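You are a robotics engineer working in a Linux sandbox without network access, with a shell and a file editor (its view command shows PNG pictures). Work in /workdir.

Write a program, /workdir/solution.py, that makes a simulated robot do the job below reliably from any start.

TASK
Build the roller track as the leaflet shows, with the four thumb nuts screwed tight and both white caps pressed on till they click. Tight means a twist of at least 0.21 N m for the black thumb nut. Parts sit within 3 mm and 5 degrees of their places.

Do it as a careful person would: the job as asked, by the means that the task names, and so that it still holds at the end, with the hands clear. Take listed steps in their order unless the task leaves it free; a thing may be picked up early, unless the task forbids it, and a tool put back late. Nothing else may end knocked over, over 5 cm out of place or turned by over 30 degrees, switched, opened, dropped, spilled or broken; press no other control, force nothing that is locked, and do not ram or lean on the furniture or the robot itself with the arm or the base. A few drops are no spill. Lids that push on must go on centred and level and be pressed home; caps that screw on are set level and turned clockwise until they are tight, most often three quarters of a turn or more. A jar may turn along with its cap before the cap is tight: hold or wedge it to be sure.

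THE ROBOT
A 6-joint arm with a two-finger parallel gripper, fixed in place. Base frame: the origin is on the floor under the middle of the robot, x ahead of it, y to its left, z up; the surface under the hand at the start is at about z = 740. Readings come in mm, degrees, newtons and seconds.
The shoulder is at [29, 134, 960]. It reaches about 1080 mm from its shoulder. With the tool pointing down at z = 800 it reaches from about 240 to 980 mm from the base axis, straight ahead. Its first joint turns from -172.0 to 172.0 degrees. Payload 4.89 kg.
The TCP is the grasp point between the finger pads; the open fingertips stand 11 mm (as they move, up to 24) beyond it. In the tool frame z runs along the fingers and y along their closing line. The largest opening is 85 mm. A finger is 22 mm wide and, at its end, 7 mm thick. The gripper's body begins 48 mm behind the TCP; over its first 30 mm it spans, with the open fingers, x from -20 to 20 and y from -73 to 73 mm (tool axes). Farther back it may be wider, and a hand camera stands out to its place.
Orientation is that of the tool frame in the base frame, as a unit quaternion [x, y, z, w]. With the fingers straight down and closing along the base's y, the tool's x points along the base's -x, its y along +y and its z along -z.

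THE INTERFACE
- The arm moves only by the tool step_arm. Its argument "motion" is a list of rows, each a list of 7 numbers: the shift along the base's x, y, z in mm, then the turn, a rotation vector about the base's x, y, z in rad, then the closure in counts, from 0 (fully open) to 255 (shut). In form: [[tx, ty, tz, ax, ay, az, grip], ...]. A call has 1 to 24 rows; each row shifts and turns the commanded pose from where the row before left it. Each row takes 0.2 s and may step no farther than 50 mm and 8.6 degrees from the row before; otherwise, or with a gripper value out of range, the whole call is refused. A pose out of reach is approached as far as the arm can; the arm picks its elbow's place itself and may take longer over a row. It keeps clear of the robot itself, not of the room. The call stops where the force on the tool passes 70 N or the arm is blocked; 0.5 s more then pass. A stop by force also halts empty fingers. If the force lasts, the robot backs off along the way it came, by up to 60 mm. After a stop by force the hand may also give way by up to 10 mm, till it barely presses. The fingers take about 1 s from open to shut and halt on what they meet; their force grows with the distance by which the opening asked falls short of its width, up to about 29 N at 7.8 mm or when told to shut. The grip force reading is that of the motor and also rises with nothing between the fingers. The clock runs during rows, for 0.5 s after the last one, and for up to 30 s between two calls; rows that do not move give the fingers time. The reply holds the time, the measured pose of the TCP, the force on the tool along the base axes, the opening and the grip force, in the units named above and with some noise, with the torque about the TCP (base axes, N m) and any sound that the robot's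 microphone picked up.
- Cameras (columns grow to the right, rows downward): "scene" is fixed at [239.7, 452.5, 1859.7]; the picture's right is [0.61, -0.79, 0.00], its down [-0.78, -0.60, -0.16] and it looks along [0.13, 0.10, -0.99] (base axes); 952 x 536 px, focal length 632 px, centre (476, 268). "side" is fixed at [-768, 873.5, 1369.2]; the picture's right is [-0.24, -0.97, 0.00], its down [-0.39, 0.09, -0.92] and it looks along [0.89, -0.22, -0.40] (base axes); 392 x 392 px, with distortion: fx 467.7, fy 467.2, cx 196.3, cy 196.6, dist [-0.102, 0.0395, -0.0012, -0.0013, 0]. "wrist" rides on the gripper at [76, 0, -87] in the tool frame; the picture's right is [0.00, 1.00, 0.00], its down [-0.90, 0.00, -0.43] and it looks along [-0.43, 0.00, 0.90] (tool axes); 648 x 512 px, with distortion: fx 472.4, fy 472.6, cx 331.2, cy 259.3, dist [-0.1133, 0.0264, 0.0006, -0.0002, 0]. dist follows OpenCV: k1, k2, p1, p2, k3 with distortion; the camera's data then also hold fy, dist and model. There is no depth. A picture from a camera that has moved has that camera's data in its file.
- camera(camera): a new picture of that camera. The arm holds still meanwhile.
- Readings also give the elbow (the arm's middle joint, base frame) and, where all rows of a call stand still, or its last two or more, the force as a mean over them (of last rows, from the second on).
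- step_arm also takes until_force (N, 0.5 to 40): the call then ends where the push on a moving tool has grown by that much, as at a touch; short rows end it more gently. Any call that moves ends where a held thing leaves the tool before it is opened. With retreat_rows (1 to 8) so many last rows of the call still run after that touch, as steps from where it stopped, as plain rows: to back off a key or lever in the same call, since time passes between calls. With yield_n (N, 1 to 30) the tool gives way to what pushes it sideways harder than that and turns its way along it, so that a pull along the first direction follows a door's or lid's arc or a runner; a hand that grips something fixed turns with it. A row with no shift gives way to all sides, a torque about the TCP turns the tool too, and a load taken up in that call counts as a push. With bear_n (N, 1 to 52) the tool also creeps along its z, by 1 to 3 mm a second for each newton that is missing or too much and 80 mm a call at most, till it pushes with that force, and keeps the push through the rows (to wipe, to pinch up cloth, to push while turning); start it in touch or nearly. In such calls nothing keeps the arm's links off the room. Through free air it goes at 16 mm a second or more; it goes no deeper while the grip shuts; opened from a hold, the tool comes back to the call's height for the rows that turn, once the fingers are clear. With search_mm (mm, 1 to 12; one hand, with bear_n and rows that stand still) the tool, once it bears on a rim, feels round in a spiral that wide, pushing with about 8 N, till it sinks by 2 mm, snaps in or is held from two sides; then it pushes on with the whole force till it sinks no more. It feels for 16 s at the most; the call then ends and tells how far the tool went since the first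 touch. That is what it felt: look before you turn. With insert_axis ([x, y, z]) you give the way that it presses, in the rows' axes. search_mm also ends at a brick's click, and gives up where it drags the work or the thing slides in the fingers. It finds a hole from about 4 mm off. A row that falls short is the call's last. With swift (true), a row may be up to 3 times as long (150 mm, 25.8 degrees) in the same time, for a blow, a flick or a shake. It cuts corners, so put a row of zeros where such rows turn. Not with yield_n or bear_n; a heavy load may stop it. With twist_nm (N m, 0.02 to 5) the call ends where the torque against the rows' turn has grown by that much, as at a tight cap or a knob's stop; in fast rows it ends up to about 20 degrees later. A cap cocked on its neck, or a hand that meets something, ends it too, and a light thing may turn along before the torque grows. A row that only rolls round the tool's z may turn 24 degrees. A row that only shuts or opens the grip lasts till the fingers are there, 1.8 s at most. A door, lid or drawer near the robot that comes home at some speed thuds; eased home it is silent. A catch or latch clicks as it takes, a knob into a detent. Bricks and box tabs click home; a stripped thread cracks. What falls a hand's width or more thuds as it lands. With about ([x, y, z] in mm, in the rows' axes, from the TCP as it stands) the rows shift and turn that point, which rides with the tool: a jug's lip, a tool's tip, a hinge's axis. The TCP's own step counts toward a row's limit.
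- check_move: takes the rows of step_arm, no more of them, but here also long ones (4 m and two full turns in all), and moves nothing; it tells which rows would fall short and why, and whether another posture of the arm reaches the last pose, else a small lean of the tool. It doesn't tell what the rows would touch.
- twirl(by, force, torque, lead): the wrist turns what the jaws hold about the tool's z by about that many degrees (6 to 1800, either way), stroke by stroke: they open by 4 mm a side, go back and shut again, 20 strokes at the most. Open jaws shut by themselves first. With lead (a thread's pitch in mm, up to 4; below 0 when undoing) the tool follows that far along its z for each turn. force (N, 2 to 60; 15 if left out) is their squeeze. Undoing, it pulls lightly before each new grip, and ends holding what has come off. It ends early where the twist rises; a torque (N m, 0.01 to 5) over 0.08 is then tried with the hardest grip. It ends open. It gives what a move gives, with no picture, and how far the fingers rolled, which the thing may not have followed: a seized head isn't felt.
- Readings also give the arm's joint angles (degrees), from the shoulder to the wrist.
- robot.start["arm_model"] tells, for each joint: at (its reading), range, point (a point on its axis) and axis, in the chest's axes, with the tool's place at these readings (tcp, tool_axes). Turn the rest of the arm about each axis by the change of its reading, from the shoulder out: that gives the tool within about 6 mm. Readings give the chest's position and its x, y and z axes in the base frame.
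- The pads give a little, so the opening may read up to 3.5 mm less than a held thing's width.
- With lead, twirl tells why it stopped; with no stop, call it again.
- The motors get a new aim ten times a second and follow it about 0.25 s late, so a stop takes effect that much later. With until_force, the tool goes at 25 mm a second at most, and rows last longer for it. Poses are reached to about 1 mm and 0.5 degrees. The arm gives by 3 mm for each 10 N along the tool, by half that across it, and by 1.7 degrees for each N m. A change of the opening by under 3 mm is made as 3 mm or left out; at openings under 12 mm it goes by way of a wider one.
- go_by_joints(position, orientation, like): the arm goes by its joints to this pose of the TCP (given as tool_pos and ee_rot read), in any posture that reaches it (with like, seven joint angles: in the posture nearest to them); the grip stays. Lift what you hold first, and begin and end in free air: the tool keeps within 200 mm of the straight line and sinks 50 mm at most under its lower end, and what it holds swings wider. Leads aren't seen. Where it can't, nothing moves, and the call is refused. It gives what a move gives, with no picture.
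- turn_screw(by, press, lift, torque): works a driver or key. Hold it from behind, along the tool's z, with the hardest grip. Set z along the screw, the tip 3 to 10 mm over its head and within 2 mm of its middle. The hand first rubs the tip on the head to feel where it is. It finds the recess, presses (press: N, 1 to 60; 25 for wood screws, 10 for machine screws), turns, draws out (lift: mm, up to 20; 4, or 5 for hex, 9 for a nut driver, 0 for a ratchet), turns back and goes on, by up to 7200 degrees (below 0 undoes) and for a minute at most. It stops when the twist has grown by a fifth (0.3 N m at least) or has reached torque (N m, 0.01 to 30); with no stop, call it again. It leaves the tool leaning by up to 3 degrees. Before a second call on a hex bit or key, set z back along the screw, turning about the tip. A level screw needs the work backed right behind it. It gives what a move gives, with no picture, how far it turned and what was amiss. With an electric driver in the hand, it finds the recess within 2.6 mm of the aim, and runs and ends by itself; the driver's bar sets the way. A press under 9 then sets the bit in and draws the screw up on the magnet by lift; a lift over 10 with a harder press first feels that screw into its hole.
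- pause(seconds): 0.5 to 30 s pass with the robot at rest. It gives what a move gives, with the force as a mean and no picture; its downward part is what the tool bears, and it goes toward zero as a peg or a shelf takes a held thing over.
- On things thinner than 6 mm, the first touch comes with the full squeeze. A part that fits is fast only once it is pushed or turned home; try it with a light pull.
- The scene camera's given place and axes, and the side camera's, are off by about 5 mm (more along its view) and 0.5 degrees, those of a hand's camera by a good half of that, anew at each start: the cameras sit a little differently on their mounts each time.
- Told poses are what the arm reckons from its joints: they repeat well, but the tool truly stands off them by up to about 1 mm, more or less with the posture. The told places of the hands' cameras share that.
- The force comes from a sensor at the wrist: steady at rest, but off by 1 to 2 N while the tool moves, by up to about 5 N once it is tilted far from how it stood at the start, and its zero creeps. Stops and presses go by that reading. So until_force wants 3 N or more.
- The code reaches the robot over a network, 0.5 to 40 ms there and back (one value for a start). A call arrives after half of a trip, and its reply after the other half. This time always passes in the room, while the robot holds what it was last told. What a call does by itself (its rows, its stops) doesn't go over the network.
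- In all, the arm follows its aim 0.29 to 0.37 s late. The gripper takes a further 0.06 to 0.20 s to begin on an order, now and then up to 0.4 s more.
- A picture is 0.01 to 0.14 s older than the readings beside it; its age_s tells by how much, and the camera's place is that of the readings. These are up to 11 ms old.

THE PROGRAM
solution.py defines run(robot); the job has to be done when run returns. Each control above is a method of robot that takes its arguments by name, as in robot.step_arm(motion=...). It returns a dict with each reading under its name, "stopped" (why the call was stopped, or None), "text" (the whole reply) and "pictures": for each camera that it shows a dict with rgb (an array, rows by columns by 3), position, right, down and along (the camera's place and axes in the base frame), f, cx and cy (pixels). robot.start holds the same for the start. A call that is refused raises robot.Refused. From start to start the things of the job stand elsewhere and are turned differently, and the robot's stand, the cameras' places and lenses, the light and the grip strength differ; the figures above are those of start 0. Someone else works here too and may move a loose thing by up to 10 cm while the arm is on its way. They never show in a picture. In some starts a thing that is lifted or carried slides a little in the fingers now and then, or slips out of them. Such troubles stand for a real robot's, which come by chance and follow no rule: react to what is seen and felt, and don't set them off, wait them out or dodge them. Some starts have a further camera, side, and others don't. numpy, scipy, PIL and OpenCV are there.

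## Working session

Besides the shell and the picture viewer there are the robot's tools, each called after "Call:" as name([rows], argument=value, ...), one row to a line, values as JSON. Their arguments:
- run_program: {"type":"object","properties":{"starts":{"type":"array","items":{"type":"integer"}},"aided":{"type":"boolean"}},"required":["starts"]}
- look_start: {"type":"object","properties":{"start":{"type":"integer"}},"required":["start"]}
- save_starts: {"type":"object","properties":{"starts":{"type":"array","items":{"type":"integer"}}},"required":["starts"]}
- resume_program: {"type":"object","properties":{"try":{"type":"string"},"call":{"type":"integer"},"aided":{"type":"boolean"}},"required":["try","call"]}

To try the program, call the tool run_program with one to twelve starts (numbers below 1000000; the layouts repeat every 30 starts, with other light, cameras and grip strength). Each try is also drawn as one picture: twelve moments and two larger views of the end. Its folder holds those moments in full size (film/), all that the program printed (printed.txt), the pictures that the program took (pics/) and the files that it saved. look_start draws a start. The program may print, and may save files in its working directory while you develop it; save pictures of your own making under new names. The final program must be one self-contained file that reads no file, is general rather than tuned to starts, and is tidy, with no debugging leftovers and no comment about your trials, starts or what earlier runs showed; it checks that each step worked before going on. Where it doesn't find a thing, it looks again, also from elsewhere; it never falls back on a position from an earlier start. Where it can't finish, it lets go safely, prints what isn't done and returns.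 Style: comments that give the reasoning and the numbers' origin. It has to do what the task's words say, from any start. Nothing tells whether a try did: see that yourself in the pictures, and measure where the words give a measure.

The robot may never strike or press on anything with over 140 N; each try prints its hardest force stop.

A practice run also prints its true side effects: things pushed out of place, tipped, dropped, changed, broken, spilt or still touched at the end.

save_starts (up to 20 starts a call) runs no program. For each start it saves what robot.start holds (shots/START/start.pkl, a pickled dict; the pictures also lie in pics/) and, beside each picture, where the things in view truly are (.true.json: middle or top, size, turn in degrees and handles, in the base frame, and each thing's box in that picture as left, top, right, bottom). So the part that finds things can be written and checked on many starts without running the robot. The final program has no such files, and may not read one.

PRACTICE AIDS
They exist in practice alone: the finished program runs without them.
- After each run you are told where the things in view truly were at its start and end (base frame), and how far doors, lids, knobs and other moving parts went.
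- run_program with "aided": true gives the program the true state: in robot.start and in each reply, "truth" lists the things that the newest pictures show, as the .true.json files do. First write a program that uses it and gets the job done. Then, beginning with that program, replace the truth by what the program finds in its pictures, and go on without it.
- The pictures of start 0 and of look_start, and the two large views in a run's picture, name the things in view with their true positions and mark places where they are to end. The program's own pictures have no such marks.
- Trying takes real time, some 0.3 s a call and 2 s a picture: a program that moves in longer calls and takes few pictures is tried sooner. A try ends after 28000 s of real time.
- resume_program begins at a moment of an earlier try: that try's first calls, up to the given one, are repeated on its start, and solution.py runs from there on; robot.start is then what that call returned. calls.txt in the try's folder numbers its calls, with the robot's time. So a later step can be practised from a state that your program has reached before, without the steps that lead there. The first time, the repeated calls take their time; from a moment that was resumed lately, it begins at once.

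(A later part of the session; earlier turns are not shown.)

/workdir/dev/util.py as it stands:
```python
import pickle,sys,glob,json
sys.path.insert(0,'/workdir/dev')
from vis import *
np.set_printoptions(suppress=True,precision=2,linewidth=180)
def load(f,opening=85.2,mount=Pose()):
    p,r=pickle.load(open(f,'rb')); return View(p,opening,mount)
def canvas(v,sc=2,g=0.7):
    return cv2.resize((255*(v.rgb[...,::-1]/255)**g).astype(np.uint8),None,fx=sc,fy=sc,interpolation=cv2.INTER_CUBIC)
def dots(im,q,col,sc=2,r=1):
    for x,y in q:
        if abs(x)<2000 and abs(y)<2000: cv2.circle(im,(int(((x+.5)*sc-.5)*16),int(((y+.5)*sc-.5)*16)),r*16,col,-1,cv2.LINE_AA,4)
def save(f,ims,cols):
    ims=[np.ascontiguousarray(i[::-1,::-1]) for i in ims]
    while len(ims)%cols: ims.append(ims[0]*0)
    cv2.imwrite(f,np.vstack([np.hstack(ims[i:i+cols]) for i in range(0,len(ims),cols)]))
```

```bash
cd /workdir; cat dev/geo.py; cat /tmp/cal.py; cat solution.py; cat dev/mont.py dev/crop.py
```

```text
import numpy as np, cv2, pickle
from scipy.spatial.transform import Rotation
UP=np.array([0,0,1.])
def rot(v): return Rotation.from_rotvec(v).as_matrix()
def rotz(deg): return rot(UP*np.radians(deg))
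class View:
    def __init__(s,pic,reply=None):
        s.rgb=pic['rgb']; s.told_pos=np.array(pic['position'],float)
        u,_,vt=np.linalg.svd(np.column_stack([pic['right'],pic['down'],pic['along']])); s.told_R=u@vt
        s.f=np.array([pic['f'],pic.get('fy',pic['f'])]); s.c=np.array([pic['cx'],pic['cy']]); s.dist=np.array(pic.get('dist',np.zeros(5)),float)
        s.reply=reply; s.correct(np.zeros(6))
    def correct(s,m):
        s.pos=s.told_pos+s.told_R@m[:3]; s.R=s.told_R@rot(np.radians(m[3:6]))
    def project(s,P):
        d=(P-s.pos)@s.R; z=np.maximum(d[...,2],1.); x=d[...,0]/z; y=d[...,1]/z
        k1,k2,p1,p2,k3=s.dist; r2=np.minimum(x*x+y*y,2.); g=1+r2*(k1+r2*(k2+r2*k3))
        return np.stack([x*g+2*p1*x*y+p2*(r2+2*x*x), y*g+p1*(r2+2*y*y)+2*p2*x*y],-1)*s.f+s.c
    def rays(s,q):
        q=np.asarray(q,float); K=np.array([[s.f[0],0,s.c[0]],[0,s.f[1],s.c[1]],[0,0,1]])
        n=cv2.undistortPointsIter(q.reshape(-1,1,2),K,s.dist,None,None,(3,20,1e-8)).reshape(q.shape)
        return np.concatenate([n,np.ones(q.shape[:-1]+(1,))],-1)@s.R.T
    def on_plane(s,q,z):
        r=s.rays(q); return s.pos+r*((z-s.pos[2])/r[...,2])[...,None]
def load(f):
    p,r=pickle.load(open(f,'rb')); return View(p,r)
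def logc(rgb):
    l=np.log(cv2.GaussianBlur(rgb.astype(np.float32),(0,0),0.8)+6)
    return l
def find_mat(view):
    step=5.; ax=np.arange(-1300,1300,step)
    X,Y=np.meshgrid(ax,ax); q=view.project(np.dstack([X,Y,np.full(X.shape,752.)])).astype(np.float32)
    l=logc(view.rgb)
    green=((l[...,1]-l[...,0]>0.25)&(l[...,1]-l[...,2]>0.03)).astype(np.float32)
    g=cv2.remap(green,q[...,0],q[...,1],cv2.INTER_LINEAR)
    t=np.arange(-520,521,step); TX,TY=np.meshgrid(t,t)
    def score(yaw):
        c,s=np.cos(np.radians(yaw)),np.sin(np.radians(yaw)); u=TX*c+TY*s; v=-TX*s+TY*c
        T=-1.0*((abs(u)<460)&(abs(v+60)<200)); T[(abs(u)<430)&(abs(v+60)<170)]=1; T[(abs(u)<156)&(abs(v)<100)]=-1
        _,best,_,at=cv2.minMaxLoc(cv2.matchTemplate(g,T.astype(np.float32),cv2.TM_CCORR))
        return best/(T>0).sum(),ax[at[0]]+520,ax[at[1]]+520,yaw
    b=max(score(y) for y in range(-180,180,6))
    return max(score(b[3]+y) for y in np.arange(-4,4.1,1))
import sys; sys.path.insert(0,'/workdir/dev')
from util import *
def green(v):
    l=np.log(cv2.GaussianBlur(v.rgb,(0,0),1.0)+8); return np.clip(l[...,1]-np.maximum(l[...,0],l[...,2]-0.0)*0.5-0.5*l[...,0],-0.05,0.4)
def calib(d,show=False,free=True):
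    x,y,yaw=pickle.load(open(d+'/frame.pk','rb'))
    views=[load(f) for f in sorted(glob.glob(d+'/[spnmb]?.pkl'))]
    G=[green(v) for v in views]
    plate=Pose((x,y,766),turn(Z,yaw)); mount=Pose(); dims=np.array([155.5,98,430,430,115,225,-14.])
    def shapes(dm): return [(rectangle(dm[0],dm[1],0),-1),(np.array([[dm[2],dm[4],dm[6]],[-dm[3],dm[4],dm[6]],[-dm[3],-dm[5],dm[6]],[dm[2],-dm[5],dm[6]]]),1)]
    for reach in (35,20,10,5,3,2,2):
        obs=[]
        for v,g in zip(views,G):
            v.set_mount(mount,margin=15 if reach>5 else 5)
            for k,(c,sg) in enumerate(shapes(dims)):
                P,q,n=along_outline(v,plate,c,5)
                keep=(np.abs(q-v.c)<v.c).all(1)&(np.linalg.norm(v.flat(plate(P)),axis=1)<1)
                if k==0:   # only where the top edge is the outline
                    out=np.where((np.abs(P[:,0])>dims[0]-.01)[:,None],X*np.sign(P[:,:1]),Y*np.sign(P[:,1:2]))
                    facing=((plate.inv()(v.pose.p)-P)*out).sum(1)
                    keep&=facing<-5
                if keep.sum()<3: continue
                P,q,n=P[keep],q[keep],n[keep]
                f,seen,good=find_edges(v,g*sg,q,n,reach,0.05,True) if reach>3 else find_edges(v,v.rgb,q,n,reach,6,False)
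                lo,hi=c.min(0),c.max(0); w=(P-lo)/np.maximum(hi-lo,1e-9)
                obs.append((v,k,w[good],f[good],n[good]))
        def upd(x): return Pose(plate.p+x[:3],turn(Z,x[3])@plate.R), mount@Pose(x[4:7],nudge(x[7:10])), dims+x[10:]
        def res(x):
            pl,m,dm=upd(x); S=shapes(dm)
            return np.concatenate([((v.project(pl(S[k][0].min(0)+w*np.ptp(S[k][0],axis=0)),v.told@m)-f)*n).sum(1) for v,k,w,f,n in obs])
        fr=reach<6
        x=solve(res,17,max(reach/5,0.4),prior=[50,50,5 if fr else .01,5,*[3]*3,*[.3]*3,*[3 if fr else .01]*7],rounds=8)
        r=res(x); plate,mount,dims=upd(x)
    uv=turn(Z,-45).T@plate.p
    print(d[-7:],uv,np.degrees(np.arctan2(plate.R[1,0],plate.R[0,0])).round(2),'m',mount.p,np.degrees(Rotation.from_matrix(mount.R).as_rotvec()),dims,len(r),np.median(abs(r)).round(2))
    if show:
        ims=[]
        for v in views[2:8]:
            im=canvas(v,1); im[v.free==0]//=2
            for o in obs:
                if o[0] is v: dots(im,o[3],(0,0,255),1)
            ims.append(im)
        save('/tmp/a.png',ims,3)
    return plate,mount
if __name__=='__main__':
    out={}
    for i,d in enumerate(sorted(glob.glob('/workdir/runs/004_*'))): out[d]=calib(d,i==0)
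    pickle.dump(out,open('/tmp/cal.pk','wb'))
import sys; sys.path.insert(0,'/workdir/dev')
from base import *
from geo import *
def run(robot):
    log=open('log.txt','w'); np.set_printoptions(suppress=True,precision=2,linewidth=200)
    a=Arm(robot)
    _,x,y,yaw=find_mat(View(robot.start['pictures']['scene']))
    F=rotz(yaw); W=lambda U,V,Z: np.array([x,y,0])+F@[U,V,Z]
    def rep(tag,r):
        R=Rot.from_quat(r['ee_rot']).as_matrix()
        print(tag,'cmd',a.p-p0,'is',np.array(r['tool_pos'])-p0,'dR',np.degrees(Rot.from_matrix(R@a.R.T).as_rotvec()),r['joint angles'],file=log)
    def still(n=1): return robot.step_arm(motion=[[0]*6+[a.g]]*n)
    p0=W(0,0,880)
    a.go(p0,down(yaw+90)); rep('s',still())
    for ax in range(3):
        for i in range(12): rep('+',a.go(a.p+np.eye(3)[ax]*0.25))
        for i in range(5): rep('-',a.go(a.p-np.eye(3)[ax]*0.25))
    for i in range(8): rep('yaw',a.go(a.p,rotz(0.05)@a.R))
    rng=np.random.default_rng(0); M=[]
    for i in range(14):
        a.go(p0+rng.normal(0,20,3),rot(rng.normal(0,0.1,3))@down(yaw+90+rng.normal(0,30))); r=still(); v=View(a.pic('x'))
        R=Rot.from_quat(r['ee_rot']).as_matrix()
        M.append([*(R.T@(v.told_pos-r['tool_pos'])),*np.degrees(Rot.from_matrix(R.T@v.told_R).as_rotvec())])
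    print(np.mean(M,0),np.std(M,0),file=log)
    print(pickle.load(open('x.pkl','rb'))[1],file=log)
import sys,pickle,cv2,numpy as np
# mont.py out cols scale files...
out,cols,sc=sys.argv[1],int(sys.argv[2]),float(sys.argv[3]); ims=[]
for f in sys.argv[4:]:
    im=pickle.load(open(f,'rb'))[0]['rgb'][...,::-1] if f.endswith('.pkl') else cv2.imread(f)
    if im.shape[:2]==(512,648): im=im[::-1,::-1]
    im=cv2.resize(np.ascontiguousarray(im),None,fx=sc,fy=sc,interpolation=cv2.INTER_CUBIC if sc>1 else cv2.INTER_AREA)
    if ims and im.shape!=ims[0].shape: im=cv2.resize(im,ims[0].shape[1::-1])
    cv2.putText(im,f.split('/')[-1],(5,20),0,0.6,(0,0,255),2); ims.append(im)
while len(ims)%cols: ims.append(ims[0]*0)
cv2.imwrite(out,np.vstack([np.hstack(ims[i:i+cols]) for i in range(0,len(ims),cols)]))
import sys,pickle,cv2,numpy as np
# crop.py out cols scale gamma  file:x:y:w:h ...   (coordinates in the picture turned by 180 degrees)
out,cols,sc,g=sys.argv[1],int(sys.argv[2]),float(sys.argv[3]),float(sys.argv[4]); ims=[]
for a in sys.argv[5:]:
    f,x,y,w,h=a.split(':'); x,y,w,h=map(int,(x,y,w,h))
    im=pickle.load(open(f,'rb'))[0]['rgb'][...,::-1] if f.endswith('.pkl') else cv2.imread(f)
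    if im.shape[:2]==(512,648): im=im[::-1,::-1]
    im=(255*(im[y:y+h,x:x+w]/255.)**g).astype(np.uint8)
    ims.append(cv2.resize(im,None,fx=sc,fy=sc,interpolation=cv2.INTER_CUBIC))
while len(ims)%cols: ims.append(ims[0]*0)
cv2.imwrite(out,np.vstack([np.hstack(ims[i:i+cols]) for i in range(0,len(ims),cols)]))
```

View /workdir/start0/pics/000_scene.png

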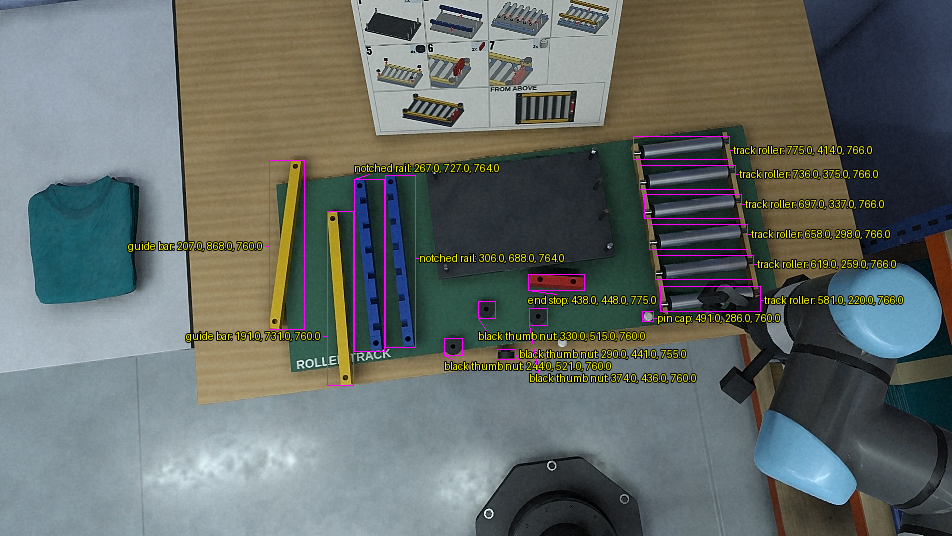

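```bash
cd /workdir; python dev/mont.py /tmp/a.png 3 0.9 runs/004_start0/{s0,s1,s2,s3,p0,p1,p3,n0,n1,m0,b0,b1}.pkl; cat shots/0/pics/*scene*.true.json | head -c 2500; ls shots/0 shots/0/pics runs/003_start0; python -c "
import pickle; d=pickle.load(open('shots/0/start.pkl','rb')); print({k:v for k,v in d.items() if k!='pictures'})"
```

```text
{"time_s": 0.0, "things": [{"name": "notched rail", "centre": [306.0, 688.0, 764.0], "size": [304.0, 18.0, 24.0], "yaw": -135.0, "tilt": 0, "foot_top_z": [752.0, 776.0], "box": [385, 175, 415, 347]}, {"name": "guide bar", "centre": [191.0, 731.0, 760.0], "size": [304.0, 18.0, 16.0], "yaw": -136.0, "tilt": 0, "foot_top_z": [752.0, 768.0], "box": [327, 211, 353, 385]}, {"name": "notched rail", "centre": [267.0, 727.0, 764.0], "size": [304.0, 18.0, 24.0], "yaw": 45.0, "tilt": 0, "foot_top_z": [752.0, 776.0], "box": [354, 179, 384, 351]}, {"name": "guide bar", "centre": [207.0, 868.0, 760.0], "size": [304.0, 18.0, 16.0], "yaw": -147.0, "tilt": 0, "foot_top_z": [752.0, 768.0], "box": [269, 160, 304, 329]}, {"name": "track roller", "centre": [581.0, 220.0, 766.0], "size": [25.0, 172.0, 25.0], "yaw": 45.0, "tilt": 9, "foot_top_z": [752.0, 780.0], "box": [660, 286, 760, 311]}, {"name": "track roller", "centre": [619.0, 259.0, 766.0], "size": [25.0, 172.0, 25.0], "yaw": 45.0, "tilt": 9, "foot_top_z": [752.0, 780.0], "box": [655, 255, 753, 279]}, {"name": "track roller", "centre": [658.0, 298.0, 766.0], "size": [25.0, 172.0, 25.0], "yaw": 45.0, "tilt": 9, "foot_top_z": [752.0, 780.0], "box": [649, 224, 747, 249]}, {"name": "track roller", "centre": [697.0, 337.0, 766.0], "size": [25.0, 172.0, 25.0], "yaw": 45.0, "tilt": 9, "foot_top_z": [752.0, 780.0], "box": [644, 194, 741, 218]}, {"name": "track roller", "centre": [736.0, 375.0, 766.0], "size":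 [25.0, 172.0, 25.0], "yaw": 45.0, "tilt": 9, "foot_top_z": [752.0, 780.0], "box": [639, 165, 735, 189]}, {"name": "track roller", "centre": [775.0, 414.0, 766.0], "size": [25.0, 172.0, 25.0], "yaw": 45.0, "tilt": 9, "foot_top_z": [752.0, 780.0], "box": [633, 136, 729, 159]}, {"name": "end stop", "centre": [438.0, 448.0, 775.0], "size": [16.0, 90.0, 46.0], "yaw": -147.0, "tilt": 0, "foot_top_z": [752.0, 798.0], "box": [528, 274, 584, 290]}, {"name": "black thumb nut", "centre": [290.0, 441.0, 755.0], "size": [30.0, 30.0, 16.0], "yaw": -51.0, "tilt": 90, "foot_top_z": [734.0, 776.0], "box": [497, 349, 515, 359]}, {"name": "black thumb nut", "centre": [330.0, 515.0, 760.0], "size": [30.0, 30.0, 16.0], "yaw": -28.0, "tilt": 0, "foot_top_z": [752.0, 768.0], "box": [478, 301, 495, 318]}, {"name": "black thumb nut", "centre": [244.0, 521.0, 760.0], "size": [30.0, 30.0, 16.0], "yaw": -172.0, "tilt": 0, "foot_top_z": [752.0, 768.0], "box": [444, 338, 462, 355]}, {"name": "black thumb nut", "centre": [374.0, 436.0, 760.0], "size": [3runs/003_start0:
calls.txt
film
film.png
leaf0.pkl
leafB.pkl
leafL.pkl
leafR.pkl
nutside.pkl
nutside2.pkl
pics
pins.pkl
pins2.pkl
plate.pkl
printed.txt
rail.pkl
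rail2.pkl
roll.pkl
solution.py
stop.pkl

shots/0:
pics
start.pkl

shots/0/pics:
000_scene.json
000_scene.png
000_scene.true.json
000_side.json
000_side.png
000_side.true.json
000_wrist.json
000_wrist.png
000_wrist.true.json
{'stopped': None, 'text': 'clock: 0.0\ntool_pos: [474.3, 233.4, 1076.6]\nee_rot: [-0.001, 1.0, 0.0, 0.0]\nft_force: [0.0, 0.0, 0.0]\nft_torque: [0.0, 0.0, 0.0]\nopening: 85.2\ngrip_force: 0.1\njoint angles: [13.0, -4.1, 0.0, 103.7, 99.6, 90.1, 13.0]\nelbow: [29.1, -0.2, 1384.2]\nchest position: [0.1, -0.1, 960.0]\nchest axes: [[1.0, 0.0, 0.0], [0.0, 1.0, 0.0], [0.0, 0.0, 1.0]]', 'clock': 0.0, 'tool_pos': [474.3, 233.4, 1076.6], 'ee_rot': [-0.001, 1.0, 0.0, 0.0], 'ft_force': [0.0, 0.0, 0.0], 'ft_torque': [0.0, 0.0, 0.0], 'opening': 85.2, 'grip_force': 0.1, 'joint angles': [13.0, -4.1, 0.0, 103.7, 99.6, 90.1, 13.0], 'elbow': [29.1, -0.2, 1384.2], 'chest position': [0.1, -0.1, 960.0], 'chest axes': [[1.0, 0.0, 0.0], [0.0, 1.0, 0.0], [0.0, 0.0, 1.0]], 'arm_model': {'at': [13.04, -4.1, 0.0, 103.68, 99.59, 90.05, 12.98], 'range': [[-170.0, 170.0], [-95.0, 112.0], [0.0, 0.0], [2.0, 164.0], [-66.0, 273.0], [-170.0, 170.0], [-175.0, 175.0]], 'point': [[60.0, 0.0, 0.0], [28.9, 134.4, 0.0], [28.9, 134.4, 0.0], [28.8, 0.0, 423.9], [405.4, 87.2, 358.7], [376.7, 210.9, 358.7], [474.2, 233.4, 258.7]], 'axis': [[0.0, 0.0, 1.0], [-0.2257, 0.9742, 0.0], [0.0, 0.0, 0.0], [-0.2257, 0.9742, 0.0], [0.2257, -0.9742, 0.0], [-0.9742, -0.2257, -0.0002], [0.0004, -0.0008, -1.0]], 'slides': [False, False, False, False, False, False, False], 'tcp': [474.2, 233.3, 116.7], 'tool_axes': [[-1.0, -0.0011, -0.0004], [-0.0011, 1.0, -0.0008], [0.0004, -0.0008, -1.0]]}}
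```

View /tmp/a.png

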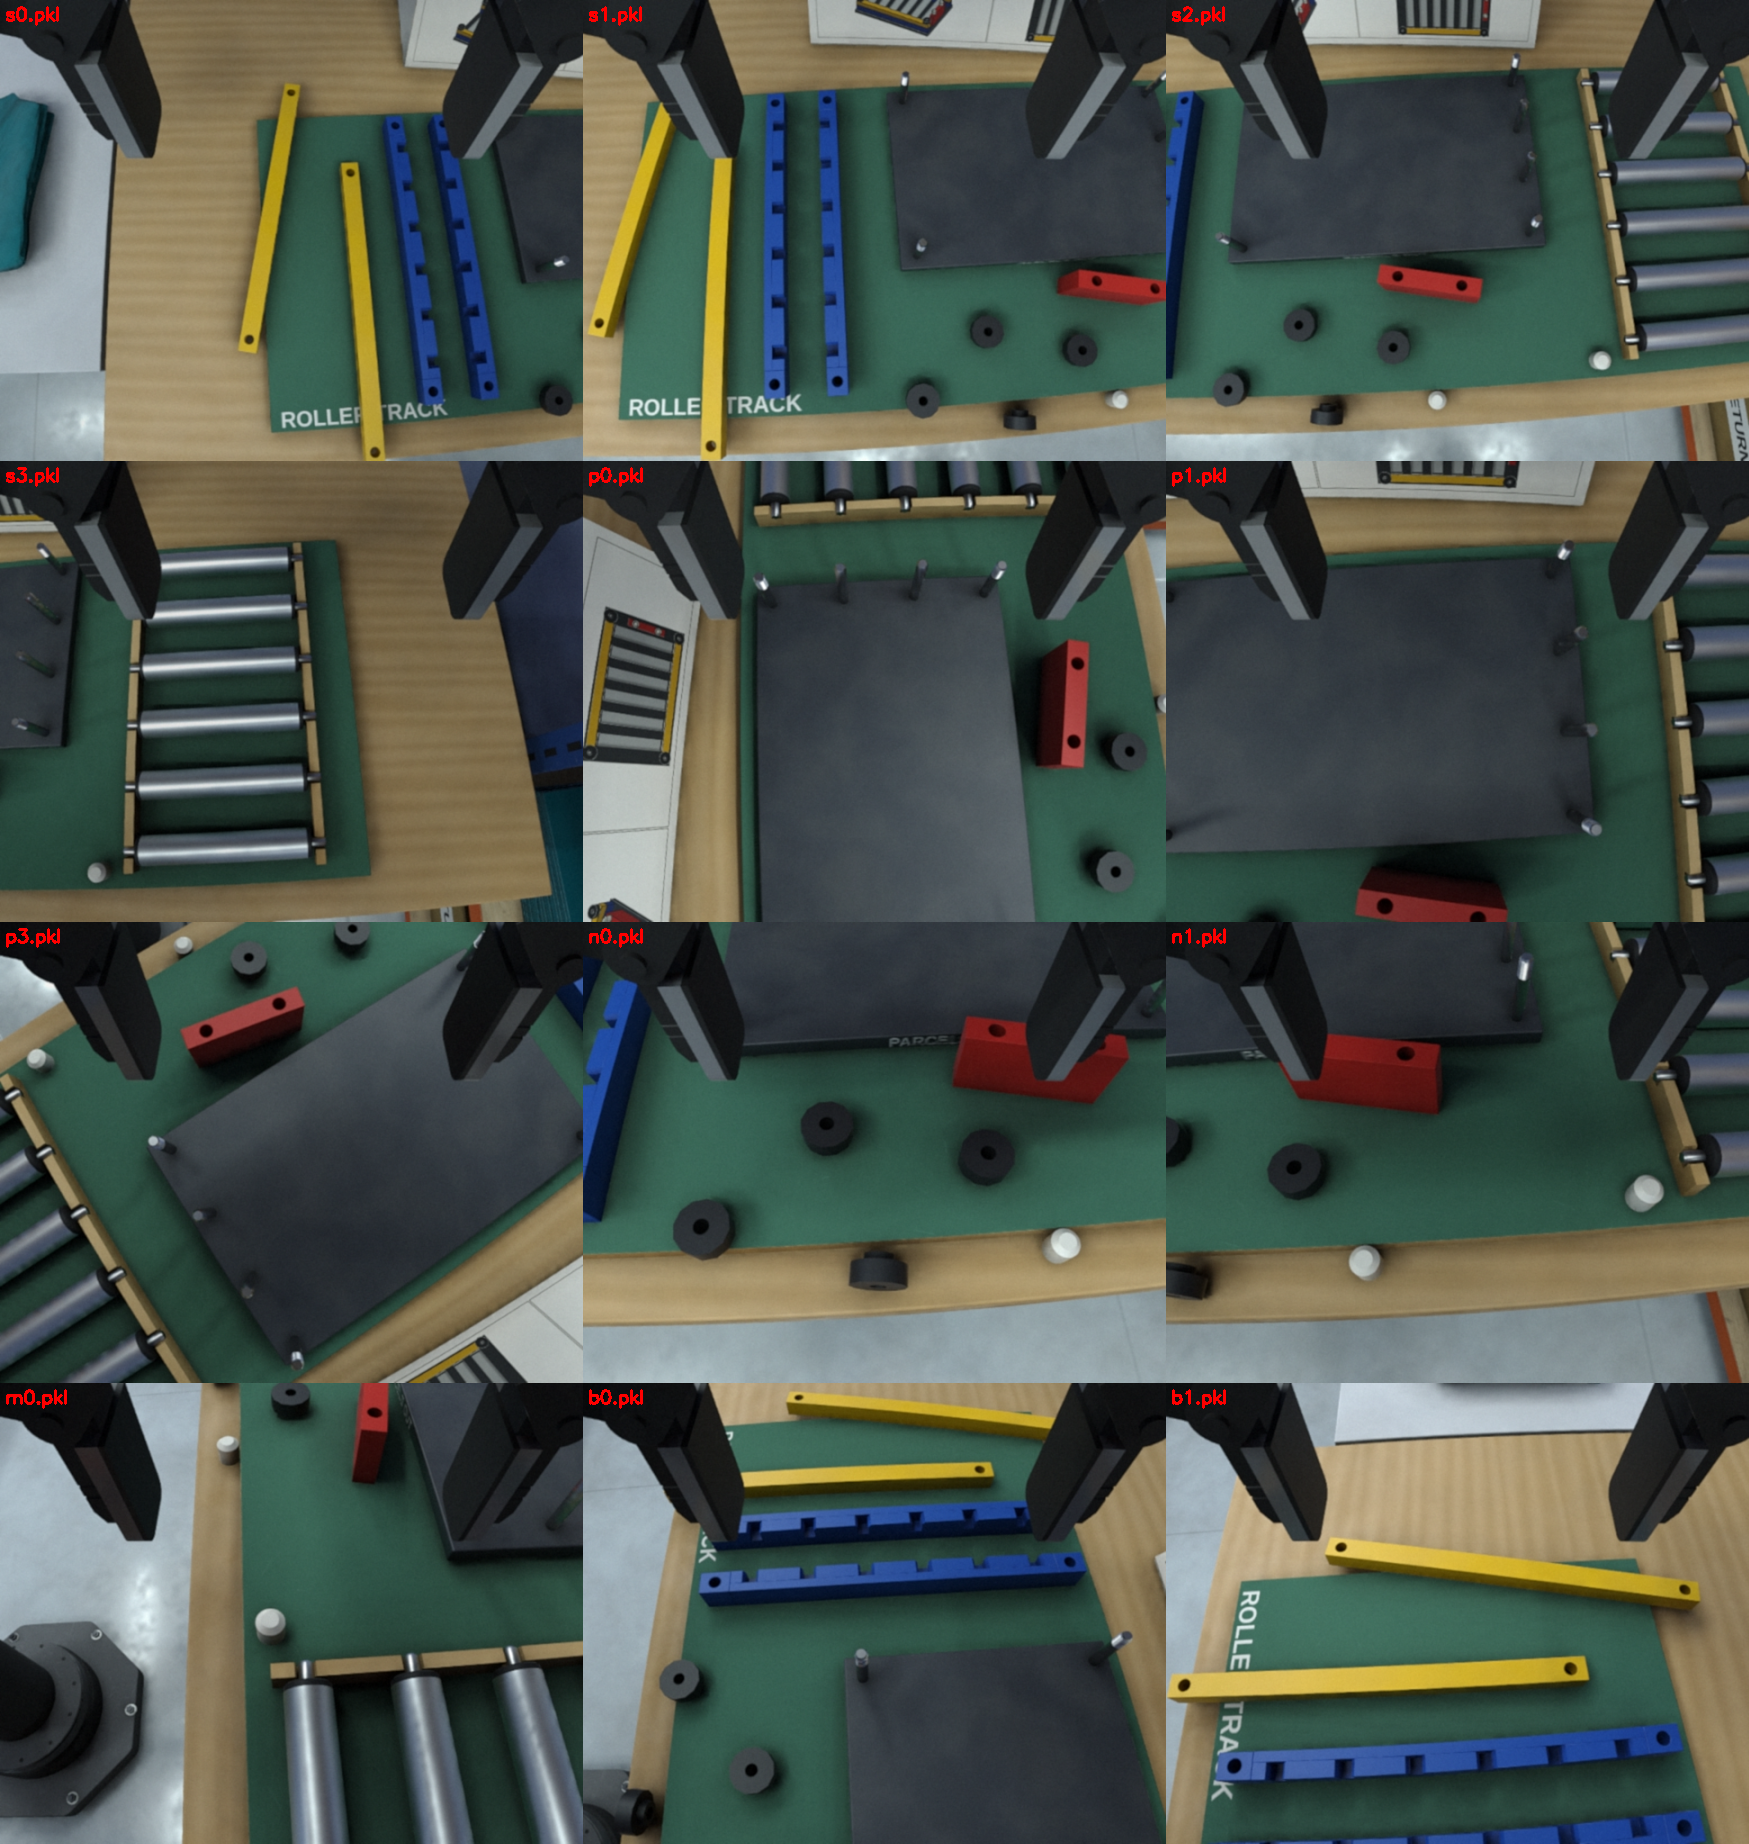

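```bash
cd /workdir; head -c 5000 runs/006_start0/log.txt | cut -c1-150; python dev/mont.py /tmp/a.png 4 0.5 shots/{1,2,3,4,5,6,7,8,9,10,11,13,16,20,27,33}/pics/000_scene.png; cat runs/006_start0/printed.txt | tail -30
```

```text
s cmd [0. 0. 0.] is [0.3 0.  0.6] dR [ 0.19 -0.17  0.13] [40.4, 37.0, 0.0, 79.9, 117.0, 90.0, -4.6]
+ cmd [0.25 0.   0.  ] is [0.4 0.  0.6] dR [ 0.19 -0.17  0.13] [40.4, 37.0, 0.0, 79.9, 117.0, 90.0, -4.6]
+ cmd [0.5 0.  0. ] is [0.3 0.  0.6] dR [ 0.19 -0.17  0.13] [40.4, 37.0, 0.0, 79.9, 117.0, 90.0, -4.6]
+ cmd [0.75 0.   0.  ] is [0.3 0.  0.6] dR [ 0.19 -0.17  0.13] [40.4, 37.0, 0.0, 79.9, 117.0, 90.0, -4.6]
+ cmd [1. 0. 0.] is [0.4 0.  0.6] dR [ 0.19 -0.17  0.13] [40.4, 37.0, 0.0, 79.9, 117.0, 90.0, -4.6]
+ cmd [1.25 0.   0.  ] is [1.6 0.  0.5] dR [ 0.19 -0.17  0.13] [40.4, 37.1, 0.0, 79.7, 116.9, 90.0, -4.7]
+ cmd [1.5 0.  0. ] is [1.6 0.  0.5] dR [ 0.19 -0.17  0.13] [40.4, 37.1, 0.0, 79.7, 117.0, 90.0, -4.7]
+ cmd [1.75 0.   0.  ] is [1.5 0.  0.5] dR [ 0.19 -0.17  0.13] [40.4, 37.1, 0.0, 79.7, 117.0, 90.0, -4.7]
+ cmd [2. 0. 0.] is [1.5 0.  0.5] dR [ 0.19 -0.17  0.13] [40.4, 37.1, 0.0, 79.7, 117.0, 90.0, -4.7]
+ cmd [2.25 0.   0.  ] is [1.5 0.  0.5] dR [ 0.19 -0.17  0.13] [40.4, 37.1, 0.0, 79.7, 117.0, 90.0, -4.7]
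+ cmd [2.5 0.  0. ] is [1.5 0.  0.5] dR [ 0.19 -0.17  0.13] [40.4, 37.1, 0.0, 79.7, 117.0, 90.0, -4.7]
+ cmd [2.75 0.   0.  ] is [2.5 0.5 0.5] dR [ 0.04 -0.11  0.13] [40.4, 37.2, 0.0, 79.5, 116.9, 90.0, -4.7]
+ cmd [3. 0. 0.] is [2.4 0.5 0.6] dR [ 0.19 -0.17  0.13] [40.4, 37.2, 0.0, 79.5, 116.9, 90.0, -4.7]
- cmd [2.75 0.   0.  ] is [2.4 0.5 0.6] dR [ 0.19 -0.17  0.13] [40.4, 37.2, 0.0, 79.5, 116.9, 90.0, -4.7]
- cmd [2.5 0.  0. ] is [2.4 0.5 0.6] dR [ 0.19 -0.17  0.13] [40.4, 37.2, 0.0, 79.5, 116.9, 90.0, -4.7]
- cmd [2.25 0.   0.  ] is [1.8 0.  0.6] dR [ 0.19 -0.17  0.13] [40.4, 37.1, 0.0, 79.7, 117.0, 90.0, -4.7]
- cmd [2. 0. 0.] is [1.8 0.  0.5] dR [ 0.19 -0.17  0.13] [40.4, 37.1, 0.0, 79.7, 116.9, 90.0, -4.7]
- cmd [1.75 0.   0.  ] is [1.8 0.  0.5] dR [ 0.19 -0.17  0.13] [40.4, 37.1, 0.0, 79.7, 116.9, 90.0, -4.7]
+ cmd [1.75 0.25 0.  ] is [1.9 0.  0.5] dR [ 0.19 -0.17  0.13] [40.4, 37.1, 0.0, 79.7, 116.9, 90.0, -4.7]
+ cmd [1.75 0.5  0.  ] is [1.8 0.  0.5] dR [ 0.19 -0.17  0.13] [40.4, 37.1, 0.0, 79.7, 116.9, 90.0, -4.7]
+ cmd [1.75 0.75 0.  ] is [1.8 0.  0.5] dR [ 0.19 -0.17  0.13] [40.4, 37.1, 0.0, 79.7, 116.9, 90.0, -4.7]
+ cmd [1.75 1.   0.  ] is [1.  0.5 0.7] dR [ 0.19 -0.17  0.13] [40.4, 37.1, 0.0, 79.7, 116.9, 90.0, -4.6]
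+ cmd [1.75 1.25 0.  ] is [1.7 1.3 0.6] dR [ 0.04 -0.11  0.13] [40.4, 37.2, 0.0, 79.5, 116.8, 90.0, -4.6]
+ cmd [1.75 1.5  0.  ] is [1.7 1.2 0.7] dR [ 0.19 -0.17  0.13] [40.4, 37.2, 0.0, 79.5, 116.8, 90.0, -4.6]
+ cmd [1.75 1.75 0.  ] is [1.7 1.2 0.7] dR [ 0.19 -0.17  0.13] [40.4, 37.2, 0.0, 79.5, 116.8, 90.0, -4.6]
+ cmd [1.75 2.   0.  ] is [1.7 1.2 0.7] dR [ 0.19 -0.17  0.13] [40.4, 37.2, 0.0, 79.5, 116.8, 90.0, -4.6]
+ cmd [1.75 2.25 0.  ] is [1.7 1.2 0.7] dR [ 0.19 -0.17  0.13] [40.4, 37.2, 0.0, 79.5, 116.8, 90.0, -4.6]
+ cmd [1.75 2.5  0.  ] is [1.7 1.2 0.7] dR [ 0.19 -0.17  0.13] [40.4, 37.2, 0.0, 79.5, 116.8, 90.0, -4.6]
+ cmd [1.75 2.75 0.  ] is [1.3 2.1 0.8] dR [ 0.19 -0.17  0.13] [40.5, 37.3, 0.0, 79.4, 116.8, 90.0, -4.6]
+ cmd [1.75 3.   0.  ] is [1.3 2.1 0.8] dR [ 0.19 -0.17  0.13] [40.5, 37.3, 0.0, 79.4, 116.8, 90.0, -4.6]
- cmd [1.75 2.75 0.  ] is [1.3 2.1 0.8] dR [ 0.19 -0.17  0.13] [40.5, 37.3, 0.0, 79.4, 116.8, 90.0, -4.6]
- cmd [1.75 2.5  0.  ] is [1.3 2.1 0.8] dR [ 0.19 -0.17  0.13] [40.5, 37.3, 0.0, 79.4, 116.8, 90.0, -4.6]
- cmd [1.75 2.25 0.  ] is [1.3 2.1 0.8] dR [ 0.19 -0.17  0.13] [40.5, 37.3, 0.0, 79.4, 116.8, 90.0, -4.6]
- cmd [1.75 2.   0.  ] is [1.8 1.2 0.9] dR [ 0.19 -0.17  0.13] [40.4, 37.2, 0.0, 79.5, 116.8, 90.0, -4.6]
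- cmd [1.75 1.75 0.  ] is [1.8 1.2 0.9] dR [ 0.19 -0.17  0.13] [40.4, 37.2, 0.0, 79.5, 116.8, 90.0, -4.6]
+ cmd [1.75 1.75 0.25] is [1.8 1.2 0.8] dR [ 0.19 -0.17  0.13] [40.4, 37.2, 0.0, 79.5, 116.8, 90.0, -4.6]
+ cmd [1.75 1.75 0.5 ] is [1.8 1.2 0.8] dR [ 0.19 -0.17  0.13] [40.4, 37.2, 0.0, 79.5, 116.8, 90.0, -4.6]
+ cmd [1.75 1.75 0.75] is [1.8 1.2 0.8] dR [ 0.19 -0.17  0.13] [40.4, 37.2, 0.0, 79.5, 116.8, 90.0, -4.6]
+ cmd [1.75 1.75 1.  ] is [1.8 1.2 1.7] dR [ 0.19 -0.17  0.13] [40.4, 37.2, 0.0, 79.4, 116.7, 90.0, -4.6]
+ cmd [1.75 1.75 1.25] is [1.8 1.2 1.6] dR [ 0.19 -0.17  0.13] [40.4, 37.2, 0.0, 79.4, 116.7, 90.0, -4.6]
+ cmd [1.75 1.75 1.5 ] is [1.8 1.2 1.7] dR [ 0.19 -0.17  0.13] [40.4, 37.2, 0.0, 79.4, 116.7, 90.0, -4.6]
+ cmd [1.75 1.75 1.75] is [1.8 1.2 1.7] dR [ 0.19 -0.17  0.13] [40.4, 37.2, 0.0, 79.4, 116.7, 90.0, -4.6]
+ cmd [1.75 1.75 2.  ] is [1.8 1.2 1.7] dR [ 0.19 -0.17  0.13] [40.4, 37.2, 0.0, 79.4, 116.7, 90.0, -4.6]
+ cmd [1.75 1.75 2.25] is [1.7 1.3 2.8] dR [ 0.19 -0.17  0.13] [40.4, 37.1, 0.0, 79.3, 116.6, 90.0, -4.6]
+ cmd [1.75 1.75 2.5 ] is [1.7 1.2 2.8] dR [ 0.19 -0.17  0.13] [40.4, 37.1, 0.0, 79.3, 116.6, 90.0, -4.6]
+ cmd [1.75 1.75 2.75] is [1.7 1.2 2.8] dR [ 0.19 -0.17  0.13] [40.4, 37.1, 0.0, 79.3, 116.6, 90.0, -4.6]
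+ cmd [1.75 1.75 3.  ] is [1.7 1.3 2.8] dR [ 0.19 -0.17  0.13] [40.4, 37.1, 0.0, 79.3, 116.6, 90.0, -4.6]
- cmd [1.75 1.75 2.75] is [1.7 1.2 2.8] dR [ 0.19 -0.17  0.1
```

View /tmp/a.png

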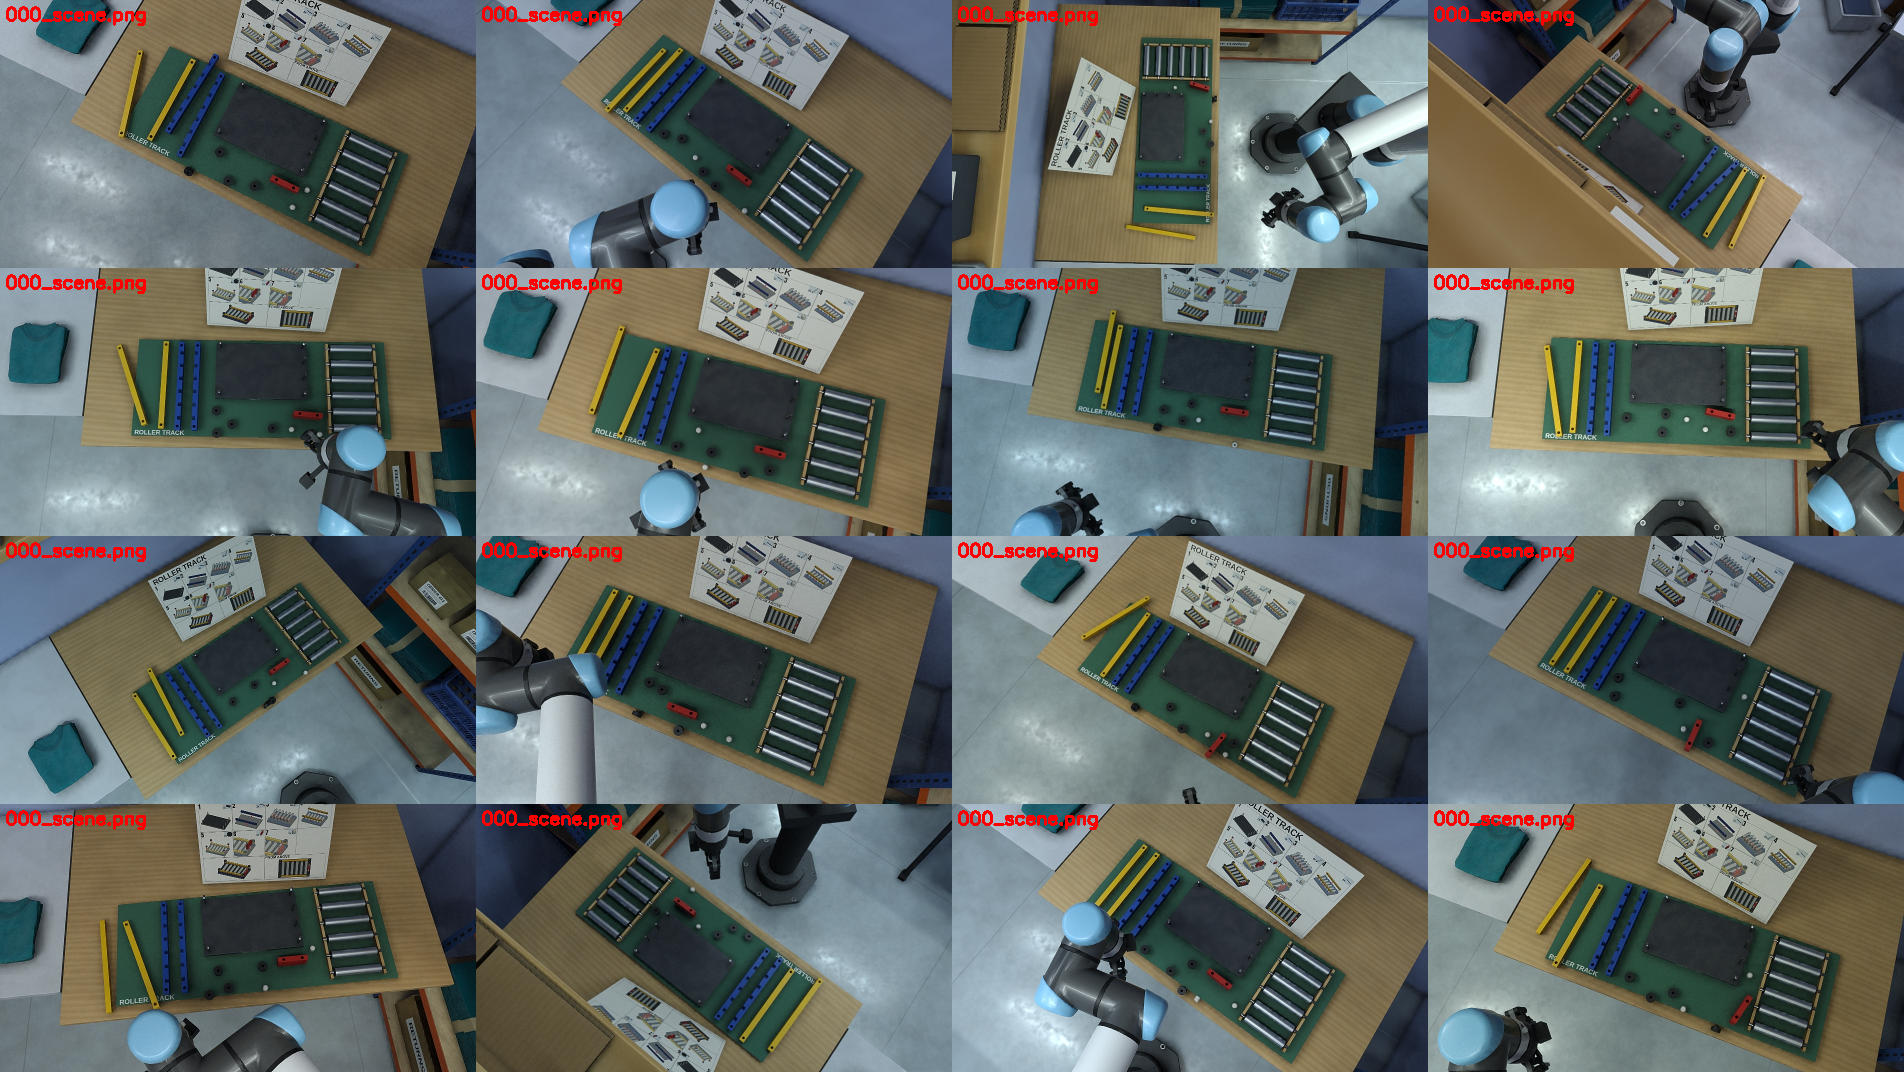

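```bash
cd /workdir; python -c "
import json,glob,numpy as np
def T(s):
    return json.load(open(f'shots/{s}/pics/000_scene.true.json'))['things']
for s in (0,3,7):
    A,B=T(s),T(s+30)
    print(s,len(A),len(B))
    for a,b in zip(A,B): print('  ',a['name'],a['centre'],a['yaw'],a['tilt'],'|',b['name'],b['centre'],b['yaw'],b['tilt'])
"
```

```text
0 16 16
   notched rail [306.0, 688.0, 764.0] -135.0 0 | notched rail [306.0, 688.0, 764.0] -135.0 0
   guide bar [191.0, 731.0, 760.0] -136.0 0 | guide bar [191.0, 731.0, 760.0] -136.0 0
   notched rail [267.0, 727.0, 764.0] 45.0 0 | notched rail [267.0, 727.0, 764.0] 45.0 0
   guide bar [207.0, 868.0, 760.0] -147.0 0 | guide bar [207.0, 868.0, 760.0] -147.0 0
   track roller [581.0, 220.0, 766.0] 45.0 9 | track roller [581.0, 220.0, 766.0] 45.0 9
   track roller [619.0, 259.0, 766.0] 45.0 9 | track roller [619.0, 259.0, 766.0] 45.0 9
   track roller [658.0, 298.0, 766.0] 45.0 9 | track roller [658.0, 298.0, 766.0] 45.0 9
   track roller [697.0, 337.0, 766.0] 45.0 9 | track roller [697.0, 337.0, 766.0] 45.0 9
   track roller [736.0, 375.0, 766.0] 45.0 9 | track roller [736.0, 375.0, 766.0] 45.0 9
   track roller [775.0, 414.0, 766.0] 45.0 9 | track roller [775.0, 414.0, 766.0] 45.0 9
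   end stop [438.0, 448.0, 775.0] -147.0 0 | end stop [438.0, 448.0, 775.0] -147.0 0
   black thumb nut [290.0, 441.0, 755.0] -51.0 90 | black thumb nut [290.0, 441.0, 755.0] -51.0 90
   black thumb nut [330.0, 515.0, 760.0] -28.0 0 | black thumb nut [330.0, 515.0, 760.0] -28.0 0
   black thumb nut [244.0, 521.0, 760.0] -172.0 0 | black thumb nut [244.0, 521.0, 760.0] -172.0 0
   black thumb nut [374.0, 436.0, 760.0] -45.0 0 | black thumb nut [374.0, 436.0, 760.0] -45.0 0
   pin cap [491.0, 286.0, 760.0] 89.0 0 | pin cap [491.0, 286.0, 760.0] 89.0 0
3 16 16
   notched rail [377.0, 688.0, 764.0] -135.0 0 | notched rail [377.0, 688.0, 764.0] -135.0 0
   guide bar [235.0, 895.0, 749.0] -143.0 90 | guide bar [235.0, 895.0, 749.0] -143.0 90
   notched rail [338.0, 727.0, 764.0] 45.0 0 | notched rail [338.0, 727.0, 764.0] 45.0 0
   guide bar [244.0, 774.0, 760.0] 41.0 0 | guide bar [244.0, 774.0, 760.0] 41.0 0
   track roller [651.0, 220.0, 766.0] 45.0 9 | track roller [651.0, 220.0, 766.0] 45.0 9
   track roller [690.0, 259.0, 766.0] 45.0 9 | track roller [690.0, 259.0, 766.0] 45.0 9
   track roller [729.0, 298.0, 766.0] 45.0 9 | track roller [729.0, 298.0, 766.0] 45.0 9
   track roller [768.0, 337.0, 766.0] 45.0 9 | track roller [768.0, 337.0, 766.0] 45.0 9
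   track roller [807.0, 375.0, 766.0] 45.0 9 | track roller [807.0, 375.0, 766.0] 45.0 9
   track roller [846.0, 414.0, 766.0] 45.0 9 | track roller [846.0, 414.0, 766.0] 45.0 9
   end stop [585.0, 325.0, 775.0] 119.0 0 | end stop [585.0, 325.0, 775.0] 119.0 0
   black thumb nut [361.0, 467.0, 760.0] -169.0 0 | black thumb nut [361.0, 467.0, 760.0] -169.0 0
   black thumb nut [326.0, 549.0, 760.0] -24.0 0 | black thumb nut [326.0, 549.0, 760.0] -24.0 0
   black thumb nut [499.0, 307.0, 755.0] 135.0 90 | black thumb nut [499.0, 307.0, 755.0] 135.0 90
   black thumb nut [426.0, 452.0, 760.0] 32.0 0 | black thumb nut [426.0, 452.0, 760.0] 32.0 0
   pin cap [435.0, 397.0, 760.0] 93.0 0 | pin cap [435.0, 397.0, 760.0] 93.0 0
7 16 16
   notched rail [377.0, 759.0, 764.0] -135.0 0 | notched rail [377.0, 759.0, 764.0] -135.0 0
   guide bar [303.0, 840.0, 760.0] 45.0 0 | guide bar [303.0, 840.0, 760.0] 45.0 0
   notched rail [338.0, 798.0, 764.0] 45.0 0 | notched rail [338.0, 798.0, 764.0] 45.0 0
   guide bar [315.0, 900.0, 760.0] 46.0 0 | guide bar [315.0, 900.0, 760.0] 46.0 0
   track roller [651.0, 291.0, 766.0] 45.0 9 | track roller [651.0, 291.0, 766.0] 45.0 9
   track roller [690.0, 330.0, 766.0] 45.0 9 | track roller [690.0, 330.0, 766.0] 45.0 9
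   track roller [729.0, 368.0, 766.0] 45.0 9 | track roller [729.0, 368.0, 766.0] 45.0 9
   track roller [768.0, 407.0, 766.0] 45.0 9 | track roller [768.0, 407.0, 766.0] 45.0 9
   track roller [807.0, 446.0, 766.0] 45.0 9 | track roller [807.0, 446.0, 766.0] 45.0 9
   track roller [846.0, 485.0, 766.0] 45.0 9 | track roller [846.0, 485.0, 766.0] 45.0 9
   end stop [547.0, 462.0, 775.0] 45.0 0 | end stop [547.0, 462.0, 775.0] 45.0 0
   black thumb nut [358.0, 610.0, 760.0] 97.0 0 | black thumb nut [358.0, 610.0, 760.0] 97.0 0
   black thumb nut [389.0, 540.0, 760.0] -115.0 0 | black thumb nut [389.0, 540.0, 760.0] -115.0 0
   black thumb nut [309.0, 574.0, 754.0] 116.0 53 | black thumb nut [309.0, 574.0, 754.0] 116.0 53
   black thumb nut [448.0, 570.0, 760.0] 148.0 0 | black thumb nut [448.0, 570.0, 760.0] 148.0 0
   pin cap [436.0, 511.0, 760.0] -38.0 0 | pin cap [436.0, 511.0, 760.0] -38.0 0
```

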